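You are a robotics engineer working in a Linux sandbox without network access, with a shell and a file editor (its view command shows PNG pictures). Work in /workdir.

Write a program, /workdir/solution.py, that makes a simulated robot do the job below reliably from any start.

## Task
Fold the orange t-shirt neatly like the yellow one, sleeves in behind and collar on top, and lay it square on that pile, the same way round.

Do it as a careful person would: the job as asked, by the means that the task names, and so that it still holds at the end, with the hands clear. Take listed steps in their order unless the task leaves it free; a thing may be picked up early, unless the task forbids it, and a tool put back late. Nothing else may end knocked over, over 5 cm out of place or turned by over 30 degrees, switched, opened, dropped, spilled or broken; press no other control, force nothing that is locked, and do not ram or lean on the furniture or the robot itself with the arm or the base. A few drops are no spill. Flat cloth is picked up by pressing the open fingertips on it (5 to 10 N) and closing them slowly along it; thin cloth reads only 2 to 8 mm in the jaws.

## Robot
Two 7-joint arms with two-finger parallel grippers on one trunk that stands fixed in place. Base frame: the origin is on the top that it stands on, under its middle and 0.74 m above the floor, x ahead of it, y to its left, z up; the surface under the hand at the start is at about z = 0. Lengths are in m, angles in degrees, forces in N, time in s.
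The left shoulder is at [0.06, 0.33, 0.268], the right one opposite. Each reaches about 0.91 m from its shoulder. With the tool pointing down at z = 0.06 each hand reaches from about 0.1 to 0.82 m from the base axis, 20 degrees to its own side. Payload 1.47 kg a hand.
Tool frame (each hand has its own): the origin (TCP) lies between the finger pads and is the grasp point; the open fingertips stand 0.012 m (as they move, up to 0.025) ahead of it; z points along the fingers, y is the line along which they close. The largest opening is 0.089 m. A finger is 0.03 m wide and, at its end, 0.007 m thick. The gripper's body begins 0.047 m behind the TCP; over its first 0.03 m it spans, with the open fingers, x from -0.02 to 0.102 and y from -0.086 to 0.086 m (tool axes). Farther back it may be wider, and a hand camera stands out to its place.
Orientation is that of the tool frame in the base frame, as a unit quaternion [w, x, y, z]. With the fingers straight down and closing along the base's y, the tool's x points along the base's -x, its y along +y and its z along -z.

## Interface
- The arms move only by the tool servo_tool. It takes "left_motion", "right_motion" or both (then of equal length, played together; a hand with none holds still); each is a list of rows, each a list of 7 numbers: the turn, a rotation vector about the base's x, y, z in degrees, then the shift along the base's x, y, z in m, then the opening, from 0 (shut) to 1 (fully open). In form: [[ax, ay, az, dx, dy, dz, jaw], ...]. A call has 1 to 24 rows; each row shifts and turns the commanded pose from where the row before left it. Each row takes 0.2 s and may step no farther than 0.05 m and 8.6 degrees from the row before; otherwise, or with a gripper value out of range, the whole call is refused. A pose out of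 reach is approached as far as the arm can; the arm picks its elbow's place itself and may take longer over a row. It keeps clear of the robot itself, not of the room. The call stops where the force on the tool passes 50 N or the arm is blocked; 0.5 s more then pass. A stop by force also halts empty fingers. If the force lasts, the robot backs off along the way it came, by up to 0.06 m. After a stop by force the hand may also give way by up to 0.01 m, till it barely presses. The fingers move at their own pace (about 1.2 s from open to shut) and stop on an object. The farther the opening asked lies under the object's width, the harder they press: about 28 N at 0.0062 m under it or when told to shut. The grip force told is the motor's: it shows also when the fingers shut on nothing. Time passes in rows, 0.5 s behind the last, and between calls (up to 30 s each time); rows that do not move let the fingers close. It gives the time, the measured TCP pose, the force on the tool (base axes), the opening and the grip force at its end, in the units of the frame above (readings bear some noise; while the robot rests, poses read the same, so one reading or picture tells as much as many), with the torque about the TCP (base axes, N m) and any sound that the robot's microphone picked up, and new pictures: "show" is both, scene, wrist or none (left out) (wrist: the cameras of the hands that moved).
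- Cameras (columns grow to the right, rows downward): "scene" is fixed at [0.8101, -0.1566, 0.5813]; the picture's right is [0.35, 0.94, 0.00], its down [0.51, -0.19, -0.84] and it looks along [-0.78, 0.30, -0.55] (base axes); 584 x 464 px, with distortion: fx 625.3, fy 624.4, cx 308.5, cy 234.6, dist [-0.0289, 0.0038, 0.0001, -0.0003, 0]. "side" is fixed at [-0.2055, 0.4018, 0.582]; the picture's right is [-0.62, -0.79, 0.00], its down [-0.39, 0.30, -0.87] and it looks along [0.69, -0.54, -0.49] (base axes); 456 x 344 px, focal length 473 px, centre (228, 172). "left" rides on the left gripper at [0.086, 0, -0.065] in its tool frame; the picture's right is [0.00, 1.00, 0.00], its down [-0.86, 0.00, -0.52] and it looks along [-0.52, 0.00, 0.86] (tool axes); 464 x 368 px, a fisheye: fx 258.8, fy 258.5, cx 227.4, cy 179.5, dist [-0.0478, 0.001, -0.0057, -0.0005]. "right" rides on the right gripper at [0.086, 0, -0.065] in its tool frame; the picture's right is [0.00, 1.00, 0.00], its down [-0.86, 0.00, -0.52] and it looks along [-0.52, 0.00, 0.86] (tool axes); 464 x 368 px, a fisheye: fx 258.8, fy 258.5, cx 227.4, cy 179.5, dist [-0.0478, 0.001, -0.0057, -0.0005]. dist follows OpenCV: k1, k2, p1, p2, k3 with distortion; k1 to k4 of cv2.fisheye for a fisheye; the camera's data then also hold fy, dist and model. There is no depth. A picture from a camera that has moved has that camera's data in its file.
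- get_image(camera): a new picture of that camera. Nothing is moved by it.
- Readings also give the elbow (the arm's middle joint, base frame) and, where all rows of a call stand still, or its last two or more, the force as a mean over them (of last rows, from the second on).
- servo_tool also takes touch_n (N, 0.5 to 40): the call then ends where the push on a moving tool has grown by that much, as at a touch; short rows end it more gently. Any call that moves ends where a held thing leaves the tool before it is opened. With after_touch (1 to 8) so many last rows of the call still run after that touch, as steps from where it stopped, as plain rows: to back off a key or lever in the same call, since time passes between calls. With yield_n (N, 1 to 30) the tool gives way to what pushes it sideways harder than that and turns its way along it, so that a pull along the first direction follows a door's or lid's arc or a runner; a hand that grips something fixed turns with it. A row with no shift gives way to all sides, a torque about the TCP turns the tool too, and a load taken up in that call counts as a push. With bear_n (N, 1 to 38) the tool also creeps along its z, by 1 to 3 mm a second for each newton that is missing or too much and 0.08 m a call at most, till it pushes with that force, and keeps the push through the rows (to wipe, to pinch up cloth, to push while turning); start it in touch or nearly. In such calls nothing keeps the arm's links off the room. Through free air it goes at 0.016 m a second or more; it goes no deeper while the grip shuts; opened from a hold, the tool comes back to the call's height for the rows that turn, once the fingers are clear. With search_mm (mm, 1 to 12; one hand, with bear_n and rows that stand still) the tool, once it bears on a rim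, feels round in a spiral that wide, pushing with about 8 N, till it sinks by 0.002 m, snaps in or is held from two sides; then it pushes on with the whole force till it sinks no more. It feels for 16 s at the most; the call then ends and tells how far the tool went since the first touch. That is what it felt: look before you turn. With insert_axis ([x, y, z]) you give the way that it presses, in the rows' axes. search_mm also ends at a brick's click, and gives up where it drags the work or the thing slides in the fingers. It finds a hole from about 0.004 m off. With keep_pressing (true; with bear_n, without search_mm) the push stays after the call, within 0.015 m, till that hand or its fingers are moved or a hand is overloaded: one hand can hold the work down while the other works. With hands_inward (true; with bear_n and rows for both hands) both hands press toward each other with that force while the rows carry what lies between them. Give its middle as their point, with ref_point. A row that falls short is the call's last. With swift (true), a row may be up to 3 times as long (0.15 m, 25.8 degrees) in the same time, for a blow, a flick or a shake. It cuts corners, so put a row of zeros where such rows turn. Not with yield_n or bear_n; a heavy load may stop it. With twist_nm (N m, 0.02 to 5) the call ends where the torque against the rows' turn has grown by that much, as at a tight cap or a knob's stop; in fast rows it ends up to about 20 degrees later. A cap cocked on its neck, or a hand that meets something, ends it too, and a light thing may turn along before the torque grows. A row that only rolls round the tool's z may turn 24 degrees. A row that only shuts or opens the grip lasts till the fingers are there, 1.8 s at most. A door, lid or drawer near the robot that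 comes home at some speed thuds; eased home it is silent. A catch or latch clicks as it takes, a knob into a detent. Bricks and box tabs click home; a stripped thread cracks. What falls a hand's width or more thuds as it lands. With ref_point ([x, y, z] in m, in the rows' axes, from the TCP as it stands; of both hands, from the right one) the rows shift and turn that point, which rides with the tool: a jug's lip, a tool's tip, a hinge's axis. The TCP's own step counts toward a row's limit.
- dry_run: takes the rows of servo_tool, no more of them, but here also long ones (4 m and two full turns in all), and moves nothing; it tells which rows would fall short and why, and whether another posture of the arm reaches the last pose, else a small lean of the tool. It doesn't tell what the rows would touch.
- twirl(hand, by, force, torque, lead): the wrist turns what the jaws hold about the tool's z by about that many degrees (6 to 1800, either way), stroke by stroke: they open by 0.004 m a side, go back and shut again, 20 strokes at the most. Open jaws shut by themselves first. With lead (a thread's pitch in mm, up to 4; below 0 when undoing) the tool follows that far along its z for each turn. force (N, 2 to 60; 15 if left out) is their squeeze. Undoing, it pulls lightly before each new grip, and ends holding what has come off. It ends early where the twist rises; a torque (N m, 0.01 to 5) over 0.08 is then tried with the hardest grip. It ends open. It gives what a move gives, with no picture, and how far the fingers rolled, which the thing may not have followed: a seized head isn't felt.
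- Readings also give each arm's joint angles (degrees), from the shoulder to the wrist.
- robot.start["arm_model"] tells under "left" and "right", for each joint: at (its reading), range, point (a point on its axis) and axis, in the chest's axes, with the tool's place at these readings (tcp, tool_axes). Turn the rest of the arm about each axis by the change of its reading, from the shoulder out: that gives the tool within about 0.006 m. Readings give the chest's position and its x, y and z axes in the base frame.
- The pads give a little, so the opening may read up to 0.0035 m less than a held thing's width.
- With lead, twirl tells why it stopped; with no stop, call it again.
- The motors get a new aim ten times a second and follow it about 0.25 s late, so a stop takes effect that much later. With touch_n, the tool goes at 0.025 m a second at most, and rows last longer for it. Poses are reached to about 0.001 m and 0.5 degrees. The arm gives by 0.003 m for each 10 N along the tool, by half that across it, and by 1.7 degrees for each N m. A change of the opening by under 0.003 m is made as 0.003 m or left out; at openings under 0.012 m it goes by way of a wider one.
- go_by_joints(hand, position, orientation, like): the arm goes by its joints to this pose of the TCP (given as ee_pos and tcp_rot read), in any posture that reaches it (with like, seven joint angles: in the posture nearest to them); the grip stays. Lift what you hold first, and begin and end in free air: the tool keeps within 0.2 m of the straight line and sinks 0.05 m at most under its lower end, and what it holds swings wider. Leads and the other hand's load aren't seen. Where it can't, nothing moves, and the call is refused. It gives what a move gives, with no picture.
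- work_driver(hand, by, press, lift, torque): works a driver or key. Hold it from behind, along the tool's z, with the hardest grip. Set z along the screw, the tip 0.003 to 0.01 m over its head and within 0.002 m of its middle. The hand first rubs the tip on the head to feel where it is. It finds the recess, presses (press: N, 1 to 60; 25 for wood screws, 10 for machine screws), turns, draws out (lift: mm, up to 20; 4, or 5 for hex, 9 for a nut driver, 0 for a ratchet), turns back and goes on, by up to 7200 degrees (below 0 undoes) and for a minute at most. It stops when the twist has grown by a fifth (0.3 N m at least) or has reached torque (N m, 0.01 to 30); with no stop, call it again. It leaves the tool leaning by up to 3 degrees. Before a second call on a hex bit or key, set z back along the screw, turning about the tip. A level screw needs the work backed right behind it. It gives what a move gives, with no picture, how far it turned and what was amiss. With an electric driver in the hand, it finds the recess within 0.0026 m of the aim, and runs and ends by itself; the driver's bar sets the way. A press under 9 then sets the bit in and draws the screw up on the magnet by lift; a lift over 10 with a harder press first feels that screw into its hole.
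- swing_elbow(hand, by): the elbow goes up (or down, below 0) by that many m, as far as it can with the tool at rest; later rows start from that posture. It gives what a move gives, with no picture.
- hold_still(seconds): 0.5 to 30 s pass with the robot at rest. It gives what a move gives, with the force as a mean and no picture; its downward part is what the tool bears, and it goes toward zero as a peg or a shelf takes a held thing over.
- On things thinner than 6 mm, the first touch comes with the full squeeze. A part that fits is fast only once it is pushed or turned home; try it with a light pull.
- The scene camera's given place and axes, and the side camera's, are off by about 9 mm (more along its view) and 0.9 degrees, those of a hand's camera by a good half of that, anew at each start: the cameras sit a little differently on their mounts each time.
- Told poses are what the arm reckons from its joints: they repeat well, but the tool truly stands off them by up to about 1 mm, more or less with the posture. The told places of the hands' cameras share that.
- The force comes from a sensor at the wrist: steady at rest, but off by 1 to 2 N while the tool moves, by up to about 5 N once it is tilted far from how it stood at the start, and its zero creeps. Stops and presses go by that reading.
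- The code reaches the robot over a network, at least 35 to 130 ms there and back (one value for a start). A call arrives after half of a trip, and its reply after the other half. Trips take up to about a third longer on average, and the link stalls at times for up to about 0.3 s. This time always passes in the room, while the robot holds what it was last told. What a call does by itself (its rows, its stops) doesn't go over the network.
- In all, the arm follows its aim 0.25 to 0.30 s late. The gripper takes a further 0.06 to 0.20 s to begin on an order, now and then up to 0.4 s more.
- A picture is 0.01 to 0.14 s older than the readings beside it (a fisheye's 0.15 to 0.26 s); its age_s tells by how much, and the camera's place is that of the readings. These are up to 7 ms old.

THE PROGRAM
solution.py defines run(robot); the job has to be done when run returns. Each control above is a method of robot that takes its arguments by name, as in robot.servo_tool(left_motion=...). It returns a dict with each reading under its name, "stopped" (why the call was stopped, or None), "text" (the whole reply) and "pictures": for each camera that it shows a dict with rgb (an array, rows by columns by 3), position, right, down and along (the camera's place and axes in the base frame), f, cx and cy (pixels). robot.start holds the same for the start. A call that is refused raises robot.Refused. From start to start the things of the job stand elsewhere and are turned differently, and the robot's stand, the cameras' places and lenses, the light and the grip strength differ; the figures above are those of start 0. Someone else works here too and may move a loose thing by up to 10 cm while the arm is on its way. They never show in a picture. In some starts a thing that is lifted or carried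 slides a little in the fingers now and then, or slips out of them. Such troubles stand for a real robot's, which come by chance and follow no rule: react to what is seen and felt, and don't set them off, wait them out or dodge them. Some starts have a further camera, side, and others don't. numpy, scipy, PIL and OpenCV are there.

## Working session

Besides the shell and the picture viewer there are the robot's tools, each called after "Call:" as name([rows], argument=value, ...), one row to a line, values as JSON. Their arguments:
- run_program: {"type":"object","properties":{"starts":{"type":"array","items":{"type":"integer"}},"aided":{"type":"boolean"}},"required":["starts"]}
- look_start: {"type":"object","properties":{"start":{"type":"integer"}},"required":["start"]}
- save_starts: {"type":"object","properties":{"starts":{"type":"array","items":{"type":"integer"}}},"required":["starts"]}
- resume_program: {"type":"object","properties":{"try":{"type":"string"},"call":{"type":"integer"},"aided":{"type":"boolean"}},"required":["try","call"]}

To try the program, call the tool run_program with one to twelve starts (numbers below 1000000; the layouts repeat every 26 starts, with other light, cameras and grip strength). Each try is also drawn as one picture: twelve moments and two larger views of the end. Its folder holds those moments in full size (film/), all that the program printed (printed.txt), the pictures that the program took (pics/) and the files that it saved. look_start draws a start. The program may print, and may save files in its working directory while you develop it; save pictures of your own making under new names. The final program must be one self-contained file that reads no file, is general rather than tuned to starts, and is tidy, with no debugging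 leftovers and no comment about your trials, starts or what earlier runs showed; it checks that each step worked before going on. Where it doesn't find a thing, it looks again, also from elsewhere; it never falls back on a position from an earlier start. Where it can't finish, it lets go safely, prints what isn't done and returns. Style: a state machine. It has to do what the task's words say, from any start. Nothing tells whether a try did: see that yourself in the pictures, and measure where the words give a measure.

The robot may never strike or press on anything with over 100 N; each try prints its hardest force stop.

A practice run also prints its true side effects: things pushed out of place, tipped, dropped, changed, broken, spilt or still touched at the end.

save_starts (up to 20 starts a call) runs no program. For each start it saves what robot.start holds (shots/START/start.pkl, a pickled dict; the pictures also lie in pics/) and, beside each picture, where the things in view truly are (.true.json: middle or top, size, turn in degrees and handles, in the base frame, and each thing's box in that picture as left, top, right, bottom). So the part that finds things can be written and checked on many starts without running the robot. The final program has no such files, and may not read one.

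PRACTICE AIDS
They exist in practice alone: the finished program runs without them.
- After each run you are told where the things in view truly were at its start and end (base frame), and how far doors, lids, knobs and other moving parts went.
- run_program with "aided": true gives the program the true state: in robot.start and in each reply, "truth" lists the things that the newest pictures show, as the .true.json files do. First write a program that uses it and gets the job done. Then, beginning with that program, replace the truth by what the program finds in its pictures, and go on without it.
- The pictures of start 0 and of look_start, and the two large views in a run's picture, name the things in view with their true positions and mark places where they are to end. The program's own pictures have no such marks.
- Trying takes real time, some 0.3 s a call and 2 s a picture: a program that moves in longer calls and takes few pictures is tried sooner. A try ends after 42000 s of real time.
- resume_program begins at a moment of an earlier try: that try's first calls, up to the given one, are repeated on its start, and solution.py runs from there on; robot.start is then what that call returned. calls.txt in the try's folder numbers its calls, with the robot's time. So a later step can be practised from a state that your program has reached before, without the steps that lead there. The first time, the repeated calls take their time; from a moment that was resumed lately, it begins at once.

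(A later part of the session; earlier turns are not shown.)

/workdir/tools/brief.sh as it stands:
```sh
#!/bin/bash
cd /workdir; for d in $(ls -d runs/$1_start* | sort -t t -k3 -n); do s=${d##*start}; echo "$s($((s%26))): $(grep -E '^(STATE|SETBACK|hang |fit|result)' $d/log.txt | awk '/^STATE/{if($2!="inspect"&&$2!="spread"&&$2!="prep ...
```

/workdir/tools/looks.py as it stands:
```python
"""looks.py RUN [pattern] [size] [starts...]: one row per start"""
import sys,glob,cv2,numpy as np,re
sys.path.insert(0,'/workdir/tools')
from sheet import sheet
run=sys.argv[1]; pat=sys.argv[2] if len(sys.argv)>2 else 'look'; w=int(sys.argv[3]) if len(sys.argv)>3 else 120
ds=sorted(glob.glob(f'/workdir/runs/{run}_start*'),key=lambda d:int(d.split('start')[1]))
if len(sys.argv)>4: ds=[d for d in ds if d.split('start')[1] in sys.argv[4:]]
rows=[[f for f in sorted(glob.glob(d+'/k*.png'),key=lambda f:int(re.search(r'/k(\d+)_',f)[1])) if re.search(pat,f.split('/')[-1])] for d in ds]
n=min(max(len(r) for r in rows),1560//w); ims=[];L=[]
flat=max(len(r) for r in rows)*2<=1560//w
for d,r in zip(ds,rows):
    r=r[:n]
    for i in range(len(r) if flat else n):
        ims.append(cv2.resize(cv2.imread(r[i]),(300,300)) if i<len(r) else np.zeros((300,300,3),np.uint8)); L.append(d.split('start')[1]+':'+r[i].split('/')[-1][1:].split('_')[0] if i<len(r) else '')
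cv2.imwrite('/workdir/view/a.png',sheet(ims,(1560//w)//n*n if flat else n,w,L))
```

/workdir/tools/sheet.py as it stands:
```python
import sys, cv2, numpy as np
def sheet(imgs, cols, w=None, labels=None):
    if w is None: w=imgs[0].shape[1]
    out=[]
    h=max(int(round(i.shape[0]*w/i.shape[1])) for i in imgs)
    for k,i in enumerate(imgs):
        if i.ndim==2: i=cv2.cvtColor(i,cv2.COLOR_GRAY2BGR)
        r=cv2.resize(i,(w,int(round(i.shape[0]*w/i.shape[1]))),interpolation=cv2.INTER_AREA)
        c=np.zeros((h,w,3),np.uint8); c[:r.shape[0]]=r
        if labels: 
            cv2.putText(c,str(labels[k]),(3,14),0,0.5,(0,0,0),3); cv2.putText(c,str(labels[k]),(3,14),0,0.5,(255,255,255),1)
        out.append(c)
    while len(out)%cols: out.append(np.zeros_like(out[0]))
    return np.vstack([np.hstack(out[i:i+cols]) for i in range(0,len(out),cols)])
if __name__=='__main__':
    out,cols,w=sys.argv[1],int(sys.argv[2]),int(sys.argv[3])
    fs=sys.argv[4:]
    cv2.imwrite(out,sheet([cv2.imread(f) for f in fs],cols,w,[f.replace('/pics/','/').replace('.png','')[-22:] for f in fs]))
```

Call:
run_program(starts=[156,158,159,163,164,165,168,169,172,174,180,181])

```text
start 156: the program ran to its end; ended at 723 s after 455 calls; force stops 0; side effects: none; picture: runs/025_start156/film.png
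truly, at the start (base frame, m): orange t-shirt middle [0.342, 0.033, 0.026], its own corners (two of the hem, then the upper outer ends) [[0.361, 0.034, 0.001], [0.306, 0.072, 0.001], [0.271, 0.095, 0.005], [0.433, -0.006, 0.001]], the middle of its top edge [0.293, 0.137, 0.001], 24% lying open; folded yellow t-shirt middle [0.396, -0.349, 0.031], turned -71.0 degrees; folded white t-shirt middle [0.405, -0.339, 0.01], turned -74.0 degrees; wringer leaflet middle [0.751, 0.01, 0.133], turned 90.0 degrees
truly, at the end (base frame, m): orange t-shirt middle [0.344, 0.028, 0.005], its own corners (two of the hem, then the upper outer ends) [[0.364, 0.288, 0.01], [0.178, 0.105, 0.01], [0.154, -0.148, 0.003], [0.595, 0.044, 0.009]], the middle of its top edge [0.41, -0.139, 0.002], 80% lying open
Not done: the shirt is not folded and not on the pile

start 158: the program ran to its end; ended at 742 s after 452 calls; force stops 0; side effects: none; picture: runs/025_start158/film.png
truly, at the start (base frame, m): orange t-shirt middle [0.265, -0.059, 0.026], its own corners (two of the hem, then the upper outer ends) [[0.281, -0.071, 0.001], [0.264, -0.006, 0.001], [0.253, 0.035, 0.005], [0.308, -0.148, 0.001]], the middle of its top edge [0.297, 0.051, 0.001], 24% lying open; wringer leaflet middle [0.701, -0.09, 0.133], turned 90.0 degrees; folded yellow t-shirt middle [0.285, -0.428, 0.031], turned -85.0 degrees; folded white t-shirt middle [0.297, -0.42, 0.01], turned -88.0 degrees
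truly, at the end (base frame, m): orange t-shirt middle [0.375, 0.099, 0.013], its own corners (two of the hem, then the upper outer ends) [[0.276, 0.26, 0.002], [0.205, 0.05, 0.002], [0.354, -0.121, 0.005], [0.353, 0.157, 0.004]], the middle of its top edge [0.397, 0.061, 0.001], 46% lying open
Not done: the shirt is not folded and not on the pile

start 159: the program ran to its end; ended at 941 s after 530 calls; force stops 0; side effects: none; picture: runs/025_start159/film.png
truly, at the start (base frame, m): orange t-shirt middle [0.299, 0.054, 0.026], its own corners (two of the hem, then the upper outer ends) [[0.318, 0.05, 0.001], [0.276, 0.102, 0.001], [0.249, 0.135, 0.005], [0.375, -0.009, 0.001]], the middle of its top edge [0.283, 0.168, 0.001], 24% lying open; folded yellow t-shirt middle [0.29, -0.279, 0.031], turned -80.0 degrees; folded white t-shirt middle [0.3, -0.267, 0.01], turned -82.0 degrees; wringer leaflet middle [0.701, 0.01, 0.133], turned 90.0 degrees
truly, at the end (base frame, m): orange t-shirt middle [0.283, 0.101, 0.004], its own corners (two of the hem, then the upper outer ends) [[0.267, 0.373, 0.009], [0.532, 0.216, 0.005], [0.353, -0.069, 0.001], [0.091, 0.056, 0.016]], the middle of its top edge [0.18, -0.062, 0.002], 92% lying open
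The shirt lies folded on the pile.

start 163: the program ran to its end; ended at 913 s after 550 calls; force stops 0; side effects: none; picture: runs/025_start163/film.png
truly, at the start (base frame, m): orange t-shirt middle [0.204, 0.036, 0.026], its own corners (two of the hem, then the upper outer ends) [[0.185, 0.04, 0.001], [0.226, -0.012, 0.001], [0.253, -0.045, 0.005], [0.129, 0.1, 0.001]], the middle of its top edge [0.219, -0.078, 0.001], 24% lying open; folded yellow t-shirt middle [0.384, 0.343, 0.031], turned 123.0 degrees; folded white t-shirt middle [0.379, 0.338, 0.01], turned 120.0 degrees
truly, at the end (base frame, m): orange t-shirt middle [0.334, -0.038, 0.009], its own corners (two of the hem, then the upper outer ends) [[0.532, -0.065, 0.002], [0.383, -0.137, 0.002], [0.107, -0.126, 0.011], [0.391, 0.066, 0.001]], the middle of its top edge [0.231, 0.093, 0.013], 66% lying open
Not done: the shirt is not folded and not on the pile

start 164: the program ran to its end; ended at 760 s after 517 calls; force stops 0; side effects: none; picture: runs/025_start164/film.png
truly, at the start (base frame, m): orange t-shirt middle [0.215, -0.137, 0.026], its own corners (two of the hem, then the upper outer ends) [[0.232, -0.144, 0.001], [0.2, -0.086, 0.001], [0.179, -0.049, 0.005], [0.279, -0.213, 0.001]], the middle of its top edge [0.218, -0.022, 0.001], 24% lying open; folded yellow t-shirt middle [0.354, -0.47, 0.031], turned -77.0 degrees; folded white t-shirt middle [0.364, -0.457, 0.01], turned -79.0 degrees; wringer leaflet middle [0.701, -0.19, 0.133], turned 90.0 degrees
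truly, at the end (base frame, m): orange t-shirt middle [0.367, 0.077, 0.006], its own corners (two of the hem, then the upper outer ends) [[0.305, 0.308, 0.029], [0.535, 0.169, 0.008], [0.498, -0.039, 0.008], [0.192, 0.074, 0.001]], the middle of its top edge [0.294, -0.112, 0.003], 83% lying open
The shirt lies folded on the pile.

start 165: the program ran to its end; ended at 592 s after 361 calls; force stops 0; side effects: none; picture: runs/025_start165/film.png
truly, at the start (base frame, m): orange t-shirt middle [0.235, -0.003, 0.026], its own corners (two of the hem, then the upper outer ends) [[0.249, -0.016, 0.001], [0.241, 0.051, 0.001], [0.235, 0.092, 0.005], [0.266, -0.096, 0.001]], the middle of its top edge [0.281, 0.103, 0.001], 24% lying open; folded yellow t-shirt middle [0.396, -0.289, 0.031], turned -90.0 degrees; folded white t-shirt middle [0.406, -0.286, 0.01], turned -93.0 degrees
truly, at the end (base frame, m): orange t-shirt middle [0.341, 0.073, 0.005], its own corners (two of the hem, then the upper outer ends) [[0.308, 0.341, 0.009], [0.559, 0.189, 0.011], [0.472, -0.119, 0.001], [0.132, 0.085, 0.001]], the middle of its top edge [0.259, -0.104, 0.002], 92% lying open
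Not done: the shirt is not folded and not on the pile

start 168: the program ran to its end; ended at 675 s after 402 calls; force stops 0; side effects: none; picture: runs/025_start168/film.png
truly, at the start (base frame, m): orange t-shirt middle [0.34, 0.204, 0.026], its own corners (two of the hem, then the upper outer ends) [[0.359, 0.204, 0.001], [0.305, 0.245, 0.001], [0.272, 0.27, 0.005], [0.429, 0.161, 0.001]], the middle of its top edge [0.296, 0.31, 0.001], 24% lying open; folded yellow t-shirt middle [0.261, -0.163, 0.031], turned -60.0 degrees; folded white t-shirt middle [0.266, -0.158, 0.01], turned -63.0 degrees
truly, at the end (base frame, m): orange t-shirt middle [0.369, 0.135, 0.008], its own corners (two of the hem, then the upper outer ends) [[0.296, 0.314, 0.002], [0.193, 0.153, 0.009], [0.309, 0.0, 0.014], [0.574, 0.254, 0.014]], the middle of its top edge [0.505, 0.018, 0.013], 78% lying open
Not done: the shirt is not folded and not on the pile

start 169: the program ran to its end; ended at 1111 s after 959 calls; force stops 0; side effects: none; picture: runs/025_start169/film.png
truly, at the start (base frame, m): orange t-shirt middle [0.199, -0.074, 0.026], its own corners (two of the hem, then the upper outer ends) [[0.183, -0.063, 0.001], [0.202, -0.127, 0.001], [0.215, -0.167, 0.005], [0.153, 0.014, 0.001]], the middle of its top edge [0.171, -0.185, 0.001], 24% lying open; folded yellow t-shirt middle [0.371, 0.132, 0.031], turned 82.0 degrees; folded white t-shirt middle [0.361, 0.135, 0.01], turned 80.0 degrees
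truly, at the end (base frame, m): orange t-shirt middle [0.374, -0.173, 0.005], its own corners (two of the hem, then the upper outer ends) [[0.121, -0.253, 0.014], [0.199, 0.039, 0.002], [0.55, -0.044, 0.019], [0.438, -0.374, 0.01]], the middle of its top edge [0.564, -0.232, 0.002], 89% lying open
Not done: the shirt is not folded and not on the pile

start 172: the program ran to its end; ended at 789 s after 438 calls; force stops 0; side effects: none; picture: runs/025_start172/film.png
truly, at the start (base frame, m): orange t-shirt middle [0.176, 0.129, 0.026], its own corners (two of the hem, then the upper outer ends) [[0.157, 0.133, 0.001], [0.199, 0.081, 0.001], [0.225, 0.048, 0.005], [0.1, 0.193, 0.001]], the middle of its top edge [0.192, 0.015, 0.001], 24% lying open; folded yellow t-shirt middle [0.327, 0.442, 0.031], turned 81.0 degrees; folded white t-shirt middle [0.317, 0.445, 0.01], turned 78.0 degrees
truly, at the end (base frame, m): orange t-shirt middle [0.341, -0.075, 0.005], its own corners (two of the hem, then the upper outer ends) [[0.09, -0.155, 0.003], [0.169, 0.112, 0.011], [0.466, 0.033, 0.001], [0.439, -0.227, 0.012]], the middle of its top edge [0.532, -0.124, 0.002], 87% lying open
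Not done: the shirt is not folded and not on the pile

start 174: the program ran to its end; ended at 954 s after 627 calls; force stops 0; side effects: none; picture: runs/025_start174/film.png
truly, at the start (base frame, m): orange t-shirt middle [0.191, -0.154, 0.026], its own corners (two of the hem, then the upper outer ends) [[0.172, -0.155, 0.001], [0.226, -0.194, 0.001], [0.261, -0.218, 0.005], [0.101, -0.114, 0.001]], the middle of its top edge [0.238, -0.259, 0.001], 24% lying open; folded yellow t-shirt middle [0.367, 0.118, 0.031], turned 101.0 degrees; folded white t-shirt middle [0.356, 0.106, 0.01], turned 98.0 degrees
truly, at the end (base frame, m): orange t-shirt middle [0.326, -0.143, 0.007], its own corners (two of the hem, then the upper outer ends) [[0.058, -0.165, 0.009], [0.205, 0.085, 0.015], [0.529, -0.011, 0.007], [0.321, -0.326, 0.001]], the middle of its top edge [0.497, -0.249, 0.002], 87% lying open
Not done: the shirt is not folded and not on the pile

start 180: the program ran to its end; ended at 734 s after 444 calls; force stops 0; side effects: none; picture: runs/025_start180/film.png
truly, at the start (base frame, m): orange t-shirt middle [0.337, 0.046, 0.026], its own corners (two of the hem, then the upper outer ends) [[0.354, 0.036, 0.001], [0.33, 0.099, 0.001], [0.314, 0.138, 0.005], [0.39, -0.038, 0.001]], the middle of its top edge [0.356, 0.159, 0.001], 24% lying open; folded yellow t-shirt middle [0.376, -0.259, 0.031], turned -76.0 degrees; folded white t-shirt middle [0.386, -0.246, 0.01], turned -78.0 degrees; wringer leaflet middle [0.751, 0.06, 0.133], turned 90.0 degrees
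truly, at the end (base frame, m): orange t-shirt middle [0.315, 0.096, 0.006], its own corners (two of the hem, then the upper outer ends) [[0.307, 0.354, 0.006], [0.547, 0.216, 0.002], [0.388, -0.027, 0.001], [0.135, 0.033, 0.009]], the middle of its top edge [0.224, -0.073, 0.008], 85% lying open
Not done: the shirt is not folded and not on the pile

start 181: the program ran to its end; ended at 610 s after 356 calls; force stops 0; side effects: none; picture: runs/025_start181/film.png
truly, at the start (base frame, m): orange t-shirt middle [0.345, 0.02, 0.026], its own corners (two of the hem, then the upper outer ends) [[0.362, 0.012, 0.001], [0.33, 0.071, 0.001], [0.31, 0.108, 0.005], [0.408, -0.056, 0.001]], the middle of its top edge [0.349, 0.135, 0.001], 24% lying open; folded yellow t-shirt middle [0.279, -0.258, 0.031], turned -71.0 degrees; folded white t-shirt middle [0.288, -0.248, 0.01], turned -73.0 degrees
truly, at the end (base frame, m): orange t-shirt middle [0.419, 0.115, 0.008], its own corners (two of the hem, then the upper outer ends) [[0.343, 0.367, 0.006], [0.216, 0.138, 0.002], [0.333, -0.102, 0.001], [0.65, 0.18, 0.001]], the middle of its top edge [0.477, 0.01, 0.031], 75% lying open; folded yellow t-shirt middle [0.279, -0.258, 0.031], turned -71.0 degrees
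Not done: the shirt is not folded and not on the pile
```

```bash
cd /workdir; tools/brief.sh 025; for s in 156 158 159 163 164 165 168 169 172 174 180 181; do grep -h '^sli' runs/025_start$s/log.txt | sed -E "s/^slid/$s/; s/ +/ /g; s/0\././g" ; done | sort -k2,3 -s; python tools/zoom.py 025 'prestrip|slidstrip' 130 0.27; cp view/a.png view/b.png; python tools/zoom.py 025 'prepacket|slidpacket' 130 0.16
```

```text
156(0): (.21) t (.56u) h (.87) F F H S p BAD (.33u) t (.31) e (.79) s (.80) s !cloth_slipped_from (.29) t (.30) e (.45u) 
158(2): (.23) t (.56) h (.89) F F H !cloth_slipped_from H (.33) t (.14) e (.72) h (.82) F F H S !arms_cannot_make (.34) t (.27) e (.36) 
159(3): (.18) t (.62) h (.88) F F H !arms_cannot_make (.34) t (.12) e (.61) h (.89) F F H S p NEAT (.25u) t (.18u) e (.73) h (.9 ) h (.89) 
163(7): (.17) t (.49u) e (.50u) e !fingers_caught_no (.51u) e (.58) e (.66u) h (.86) F F H S p BAD (.30u) t (.39u) e (.41) e (.45) e (.33) e (.39) 
164(8): (.18) t (.46) e (.83u) h (.89) F F H S p NEAT (.30u) t (.24u) e (.74) s (.44u) e (.73) h (.85) 
165(9): (.23) t (.49u) h (.87) F F H !fingers_caught_no H S p BAD (.30u) t (.23) e (.48) h (.79) h (.84) 
168(12): (.22) t (.56) h (.84) F F H S p BAD (.14u) t (.24u) e (.33) e (.45u) e (.66) e (.53u) 
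169(13): (.22) t (.54u) h (.90u) h (.84) h (.89) h (.91) h (.87) F F f H !fingers_caught_no H S p BAD (.26u) t (.25u) e (.57) e (.65u) h (.87) h (.86) 
172(16): (.18) t (.53u) h (.54u) e (.74) h (.89u) h (.89) F F H S p BAD (.29u) t (.27u) e (.81) h (.89) 
174(18): (.21) t (.35) e (.68) e (.56u) e (.78) h (.84) F F H S p BAD (.31u) t (.23) e (.56) e (.76u) e (.82) h (.81) 
180(24): (.18) t (.49u) e (.84u) h (.87) F F H !fingers_caught_no H S p BAD (.29u) t (.28) e (.44) e (.47u) e (.73) h (.84) 
181(25): (.17) t (.52u) e (.90u) h (.91u) h (.90) F F H !arms_cannot_make (.34) t (.38) e (.54) e (.52u) 
159e none packet press1
172e none strip pinch1
172 packet pinch1 err [ .01 -.008] -5.5 was .163 .208 1.005 now .164 .205 .996 [.012 .003 .004 .003]
174 packet pinch1 err [-.002 -.008] -1.0 was .188 .208 .963 now .183 .201 .99 [.01 .004 .009 .003]
180 packet pinch1 err [-. -.01] -3.0 was .183 .2 .999 now .184 .199 .996 [.016 .003 .003 .004]
156 packet press1 err [ .008 -.003] -9.0 was .185 .204 .988 now .188 .208 .996 [.012 .005 .003 .006]
156 packet press1 err [-.004 .006] 6.5 was .188 .208 .996 now .186 .204 .995 [.011 .004 .003 .004]
158 packet press1 err [.009 .003] -15.0 was .199 .201 .991 now .201 .205 .972 [.01 .013 .009 .004]
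158 packet press1 err [-.007 .004] 14.0 was .201 .205 .972 now .203 .205 .986 [.008 .003 .004 .004]
163 packet press1 err [.042 .036] -15.0 was .2 .229 .98 now .189 .228 1.044 [.025 .033 .022 .032]
163 packet press1 err [.019 .003] -12.0 was .189 .228 1.044 now .197 .231 .983 [.01 .003 .005 .004]
164 packet pull1 err [.007 . ] -2.0 was .166 .211 .981 now .166 .214 .987 [.005 .004 .002 .004]
165 packet pull1 err [.007 .004] -1.0 was .185 .201 .999 now .185 .206 1.006 [.018 .009 .003 .015]
168 packet pull1 err [ .002 -.005] -.5 was .176 .201 1.011 now .177 .208 1.003 [.015 .004 .003 .003]
169 packet pull1 err [-.01 .095] 15.0 was .19 .218 .972 now .182 .228 1.006 [.019 .025 .019 .033]
159 strip pinch1 err [ .001 -.004] 1.0 was .167 .421 1.006 now .169 .427 .989 [.015 .005 .004 .005]
181 strip pinch1 err [-.006 -.003] 1.0 was .168 .415 .994 now .167 .418 .993 [.013 .003 .008 .003]
164 strip pinch2 err [-.003 -.007] -.5 was .163 .416 1.002 now .164 .417 1.002 [.014 .002 .008 .002]
164 strip pinch2 err [-.005 -.008] 1.0 was .164 .417 1.002 now .163 .417 1.001 [.013 .003 .004 .003]
156 strip press2 err [.006 .003] -3.0 was .18 .41 .998 now .178 .405 .993 [.012 .006 .016 .003]
156 strip press2 err [-.005 -.001] 3.5 was .178 .405 .993 now .183 .408 .989 [.013 .004 .009 .005]
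163 strip press2 err [-.013 .014] 7.0 was .191 .407 .991 now .184 .402 1.002 [.011 .011 .01 .009]
163 strip press2 err [ .01 -.002] -7.5 was .184 .402 1.002 now .193 .404 .983 [.011 .004 .004 .01 ]
168 strip press2 err [-.028 .003] 5.5 was .174 .41 1.008 now .173 .411 1.01 [.016 .007 .01 .002]
168 strip press2 err [ .036 -.005] -6.5 was .173 .411 1.01 now .174 .41 1.01 [.017 .004 .009 .004]
174 strip press2 err [-.009 -.001] 7.0 was .173 .408 .998 now .176 .407 .999 [.013 .006 .009 .013]
174 strip press2 err [.021 .004] -11.5 was .176 .407 .999 now .182 .407 .998 [.012 .006 .013 .003]
```

View /workdir/view/a.png

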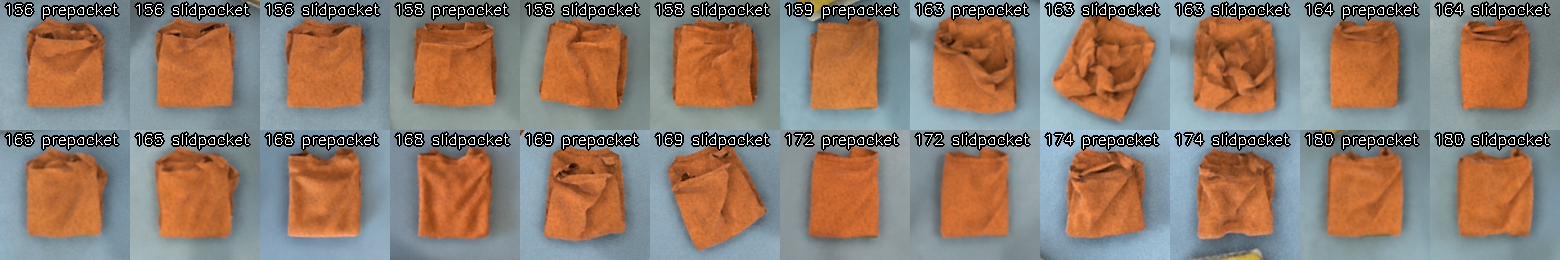

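```bash
cd /workdir; for s in 156 158 159 163 164 165 168 169 172 174 180 181; do grep -hE '^(strip|packet|result)' runs/025_start$s/log.txt | sed -E "s/^(strip|packet) \[[^]]*\]/\1/; s/extents.*//; s/ +/ /g; s/0\././g" | tr '\n' '|' | sed "s/^/$s /"; echo; done; grep -h -B3 -E 'caught no|slipped' runs/025_start{158,165,169,180}/log.txt | grep bear_n | sed -E 's/ e\[[^]]*\] j\[[^]]*\]//g'; for s in 158 159 181; do grep -B8 'cannot make' runs/025_start$s/log.txt | grep -E '^(choose|dry|strip|packet)' | cut -c1-150 | tail -3; done
```

```text
156 strip .183 .408 .988 [.014 .004 .009 .005] |packet .185 .203 .995 [.012 .003 .003 .004]|result [.003 .001] 1.0 .203 .232 .988 [.007 .016 .003 .009] beyond [.01 .026 .001 .008] motif .009 .036 it stands out over the pile; its size is not the pile's; a part of it sticks out|
158 strip .162 .414 1.013 [.022 .038 .014 .039] |strip .19 .419 .985 [.009 .006 .004 .007] |packet .203 .204 .99 [.008 .004 .004 .004]|
159 strip .169 .427 .99 [.014 .005 .004 .005] |strip .159 .424 1.014 [.018 .002 .01 .006] |packet .164 .212 1.007 [.013 .002 .002 .003]|result [-.003 -.002] .0 .166 .204 .998 [.016 .011 .003 .008] beyond [-.009 -.004 .004 -.001] motif -.002 .022 NEAT|
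163 strip .193 .404 .983 [.011 .005 .004 .01 ] |packet .197 .23 .982 [.011 .003 .005 .004]|result [-.01 .002] .5 .212 .235 .975 [.014 .004 .005 .004] beyond [.021 .005 .003 .023] motif .014 .058 it stands out over the pile; its size is not the pile's|
164 strip .163 .417 1.002 [.013 .004 .004 .003] |packet .166 .213 .985 [.005 .003 .002 .004]|result [-.01 -.002] 2.0 .177 .206 .988 [.011 .004 .003 .011] beyond [-.015 -.008 .005 .009] motif .007 .029 NEAT|
165 strip .178 .412 1.001 [.014 .013 .015 .01 ] |packet .184 .206 1.006 [.017 .008 .003 .016]|result [-.001 .008] 1.0 .2 .217 1.007 [.017 .016 .002 .012] beyond [ .018 .024 -.008 .015] motif -.006 .031 it stands out over the pile; its size is not the pile's; a part of it sticks out|
168 strip .174 .411 1.009 [.017 .003 .01 .005] |packet .177 .207 1.0 [.015 .004 .002 .003]|result [-.006 -.001] .0 .187 .217 .991 [.013 .004 .005 .012] beyond [ . -.005 .005 .014] motif -.004 .033 it stands out over the pile|
169 strip .175 .402 .983 [.011 .007 .014 .003] |packet .188 .224 .987 [.011 .006 .013 .017]|result [.007 .007] 6.0 .212 .231 .951 [.012 .023 .009 .009] beyond [ .021 .06 -.005 . ] motif .004 .046 it stands out over the pile; its size is not the pile's; a part of it sticks out; it is not square|
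172 strip .162 .42 .997 [.012 .004 .007 .004] |packet .164 .205 .996 [.012 .003 .004 .003]|result [-.019 .003] 4.5 .185 .209 .98 [.011 .002 .004 .015] beyond [-. -.006 .004 .022] motif .028 .024 it stands out over the pile; a part of it sticks out; its collar is not on top in the middle|
174 strip .182 .406 .996 [.012 .006 .014 .003] |packet .182 .2 .995 [.01 .004 .01 .003]|result [ .007 -.008] 1.5 .194 .224 .978 [.008 .003 .006 .004] beyond [-.003 .015 .012 -.002] motif .008 .036 it stands out over the pile|
180 strip .174 .414 .992 [.012 .002 .01 .002] |packet .183 .199 .993 [.016 .003 .003 .004]|result [ .006 -.001] .0 .189 .213 1.0 [.013 .018 .003 .005] beyond [-.001 .025 .003 -.001] motif -.007 .029 it stands out over the pile; its size is not the pile's; a part of it sticks out|
181 strip .167 .417 .995 [.013 .003 .009 .003] |
  mv t=262  bear_n | l [362, 287, 26, 170, 0, 0] f[-1, 1, 10] w0.0
  mv t=664  bear_n | l [237, -88, 29, 39, 0, -1] f[-1, 0, 6] w4.0 | r [475, -386, 26, 218, 0, 0] f[0, -1, 8] w0.4
  mv t=339  bear_n | l [411, 302, 27, 173, 0, 0] f[0, -1, 7] w0.0 | r [361, -92, 26, 353, 0, 0] f[-2, 0, 8] w2.8
packet [  0.327   0.108 260.73 ] 0.203 0.204 0.99 [0.008 0.004 0.004 0.004]
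strip [  0.392   0.436 259.202] 0.169 0.427 0.99 [0.014 0.005 0.004 0.005] extents [[83, 88, 89, 88, 85, 82, 81], [90, 86, 87, 87, 85, 82, 80]]
strip [  0.293   0.446 274.14 ] 0.167 0.417 0.995 [0.013 0.003 0.009 0.003] extents [[82, 84, 84, 85, 84, 85, 86], [78, 83, 86, 87, 86, 85, 82]]
choose [[0, 145], [0, 147], [0, 148], [0, 150]]
```

```bash
cd /workdir; python tools/zoom.py 025 'k.._packet|result' 195 0.16 156 159 164 165 168 172 174 180; grep -hE '^(strip|packet)' runs/024_start{130,133,138,139,153}/log.txt | sed -E "s/^(strip|packet) \[[^]]*\]/\1/; s/ +/ /g; s/0\././g"
```

```text
strip .184 .424 .992 [.014 .004 .006 .007] extents [[71, 78, 81, 86, 90, 94, 96], [103, 104, 103, 104, 103, 100, 94]]
packet .19 .205 .996 [.012 .004 .004 .004]
strip .176 .417 1.001 [.013 .004 .008 .003] extents [[78, 81, 84, 86, 85, 86, 86], [99, 100, 98, 97, 93, 91, 89]]
packet .175 .211 1.002 [.015 .005 .003 .004]
strip .168 .413 1.005 [.016 .004 .005 .004] extents [[77, 79, 79, 77, 74, 73, 73], [91, 93, 94, 93, 93, 96, 100]]
strip .168 .406 1.007 [.016 .006 .006 .004] extents [[79, 82, 84, 81, 78, 78, 75], [90, 92, 92, 90, 90, 93, 96]]
packet .174 .205 1.005 [.013 .003 .002 .002]
strip .176 .427 .986 [.013 .003 .005 .004] extents [[72, 79, 83, 85, 86, 87, 88], [98, 97, 96, 96, 95, 92, 90]]
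packet .182 .208 .988 [.013 .005 .002 .003]
strip .172 .433 .988 [.011 .005 .005 .004] extents [[71, 74, 76, 77, 78, 80, 82], [89, 94, 97, 99, 98, 98, 99]]
packet .178 .205 .992 [.011 .003 .002 .006]
```

View /workdir/view/a.png

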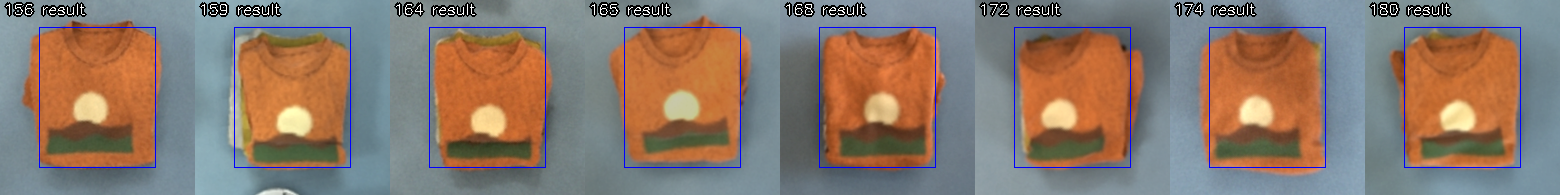

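```bash
cd /workdir; python tools/looks.py 025 look 120 163 174 156 168 169 180
```

```text
(no output)
```

View /workdir/view/a.png

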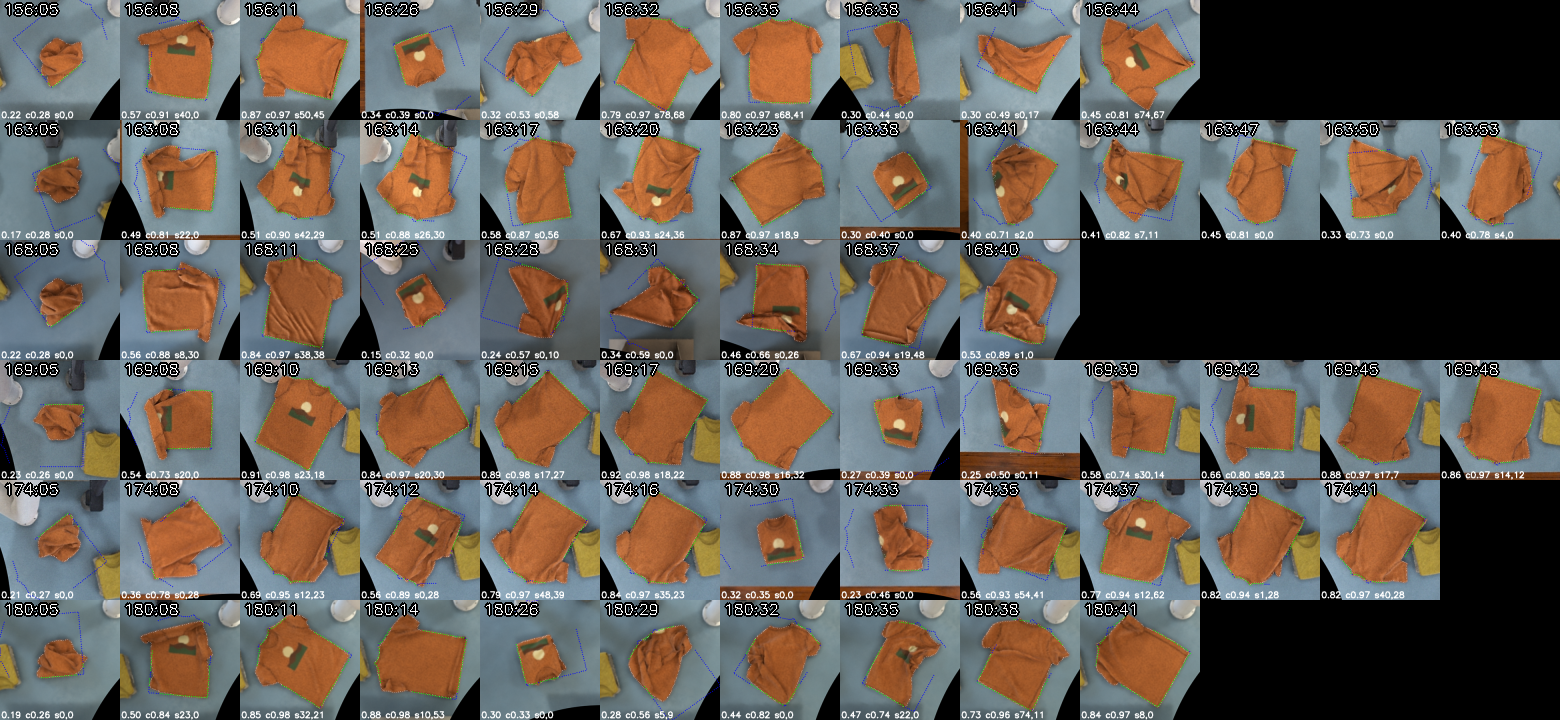

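```bash
cd /workdir; grep -E '^(fit|choose|hang )' runs/025_start156/log.txt | tail -13 | head -6 | sed -E 's/ +/ /g; s/0\././g' | cut -c1-190; echo; grep -E '^(fit|choose|hang |dry|STATE)' runs/025_start169/log.txt | sed -E 's/ +/ /g; s/0\././g; s/^dry (\w+) .*\(row [0-9]+: ([^;]*);.*/dry \1 \2/' | grep -v -E 'STATE (insp|spr)' | uniq -c | cut -c1-170 | sed -n 8,36p; grep -h '^dry' runs/025_start*/log.txt | sed -E 's/.*\(row [0-9]+: ([^;]*);.*/\1/' | sort | uniq -c
```

```text
fit [ .52 -.057 151.707] [.971 1. ] .794 .971 [77.8 68.36] print False [.7 .6 .7 .6 .9 .9 .9 .9] foldcost 1.653
choose [[38, 1]]
hang shoulders pick [ .262 .23 .14 -. ] start [ .54 .025 .4 9. .125] end [ .18 .025 .04 9. .125] (0, 1)
fit [ .541 .04 179.11 ] [.99 1.011] .801 .967 [68.04 41.4 ] print False [.6 .9 .8 .6 .9 .9 .7 .9] foldcost 15.908
choose [[37, 1]]
hang shoulders pick [ .177 .176 .175 -.084] start [ .54 .025 .4 9. .125] end [ .18 .025 .04 9. .125] (0, 1)

      1 choose [[30, 110], [38, 106], [37, 3], [38, 3], [41, 106]]
      1 dry left the arm would meet the other arm
      1 hang hem pick [ .203 -.15 .451 -.158] start [ .114 -.068 .46 6. .14 ] end [ .478 -.277 .04 6. .14 ] (0, 1)
      1 dry left the arm would meet the other arm
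      1 fit [ .493 -.278 152.023] [.984 .992] .906 .977 [23.28 18.24] print True [.9 .9 .8 .9 .9 .9 .9 1. ] foldcost 501.138
      1 choose [[38, 184], [38, 3], [46, 105]]
      1 hang hem pick [ .556 -.154 .426 -.396] start [ .458 -.436 .46 3. .14 ] end [ .247 -.072 .04 3. .14 ] (1, 1)
      1 fit [ .233 -.043 299.498] [.956 1.033] .841 .968 [2.4 3.44] print False [.9 .9 .8 .7 .9 .5 .9 .9] foldcost 175.027
      1 choose [[49, 5], [49, 5], [48, 104], [48, 4], [53, 2]]
      1 hang hem pick [ .348 .012 .122 -.112] start [ .452 -.377 .46 45. .14 ] end [ .155 -.08 .04 45. .14 ] (0, 1)
      1 fit [ .154 -.066 315.75 ] [.965 1.031] .891 .977 [17.2 27.44] print False [1. .9 .8 .6 .9 1. .9 .9] foldcost 166.58
      1 choose [[50, 5], [50, 5], [50, 1]]
      1 hang hem pick [ .253 .023 .065 -.165] start [ .461 -.233 .46 6. .14 ] end [ .097 -.022 .04 6. .14 ] (1, 1)
      1 fit [ .092 -.021 33.584] [.996 1.023] .916 .978 [17.76 21.8 ] print False [1. .9 .8 .5 1. 1. 1. 1. ] foldcost 123.032
      1 choose [[34, 3], [34, 3], [38, 3]]
      1 hang hem pick [ .17 .1 .028 -.142] start [ .527 -.427 .46 45. .14 ] end [ .23 -.13 .04 45. .14] (1, 1)
      1 fit [ .211 -.107 315.334] [1.04 1.058] .879 .985 [15.96 31.72] print False [1. .9 .8 .6 1. 1. .9 .9] foldcost 13.095
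      1 STATE fold_side 432.2
      1 choose [[0, 2]]
      1 STATE fold_side 459.7
      1 choose [[0, 5], [0, 5], [0, 5], [0, 5], [5, 5]]
    114 dry left the arm would meet the other arm
      1 choose [[5, 5], [5, 5], [5, 5], [5, 5], [5, 5], [5, 5], [5, 5]]
    160 dry left the arm would meet the other arm
      1 choose [[1, 1]]
      1 STATE fold_sleeve 62.5
      1 choose [[0, 0]]
      1 STATE halve 638.9
      1 STATE halve 668.3
     14 joint 5 at its end (1 is at the shoulder)
     82 the arm is stretched
    386 the arm would meet the other arm
     64 the arm would meet the robot's body
```

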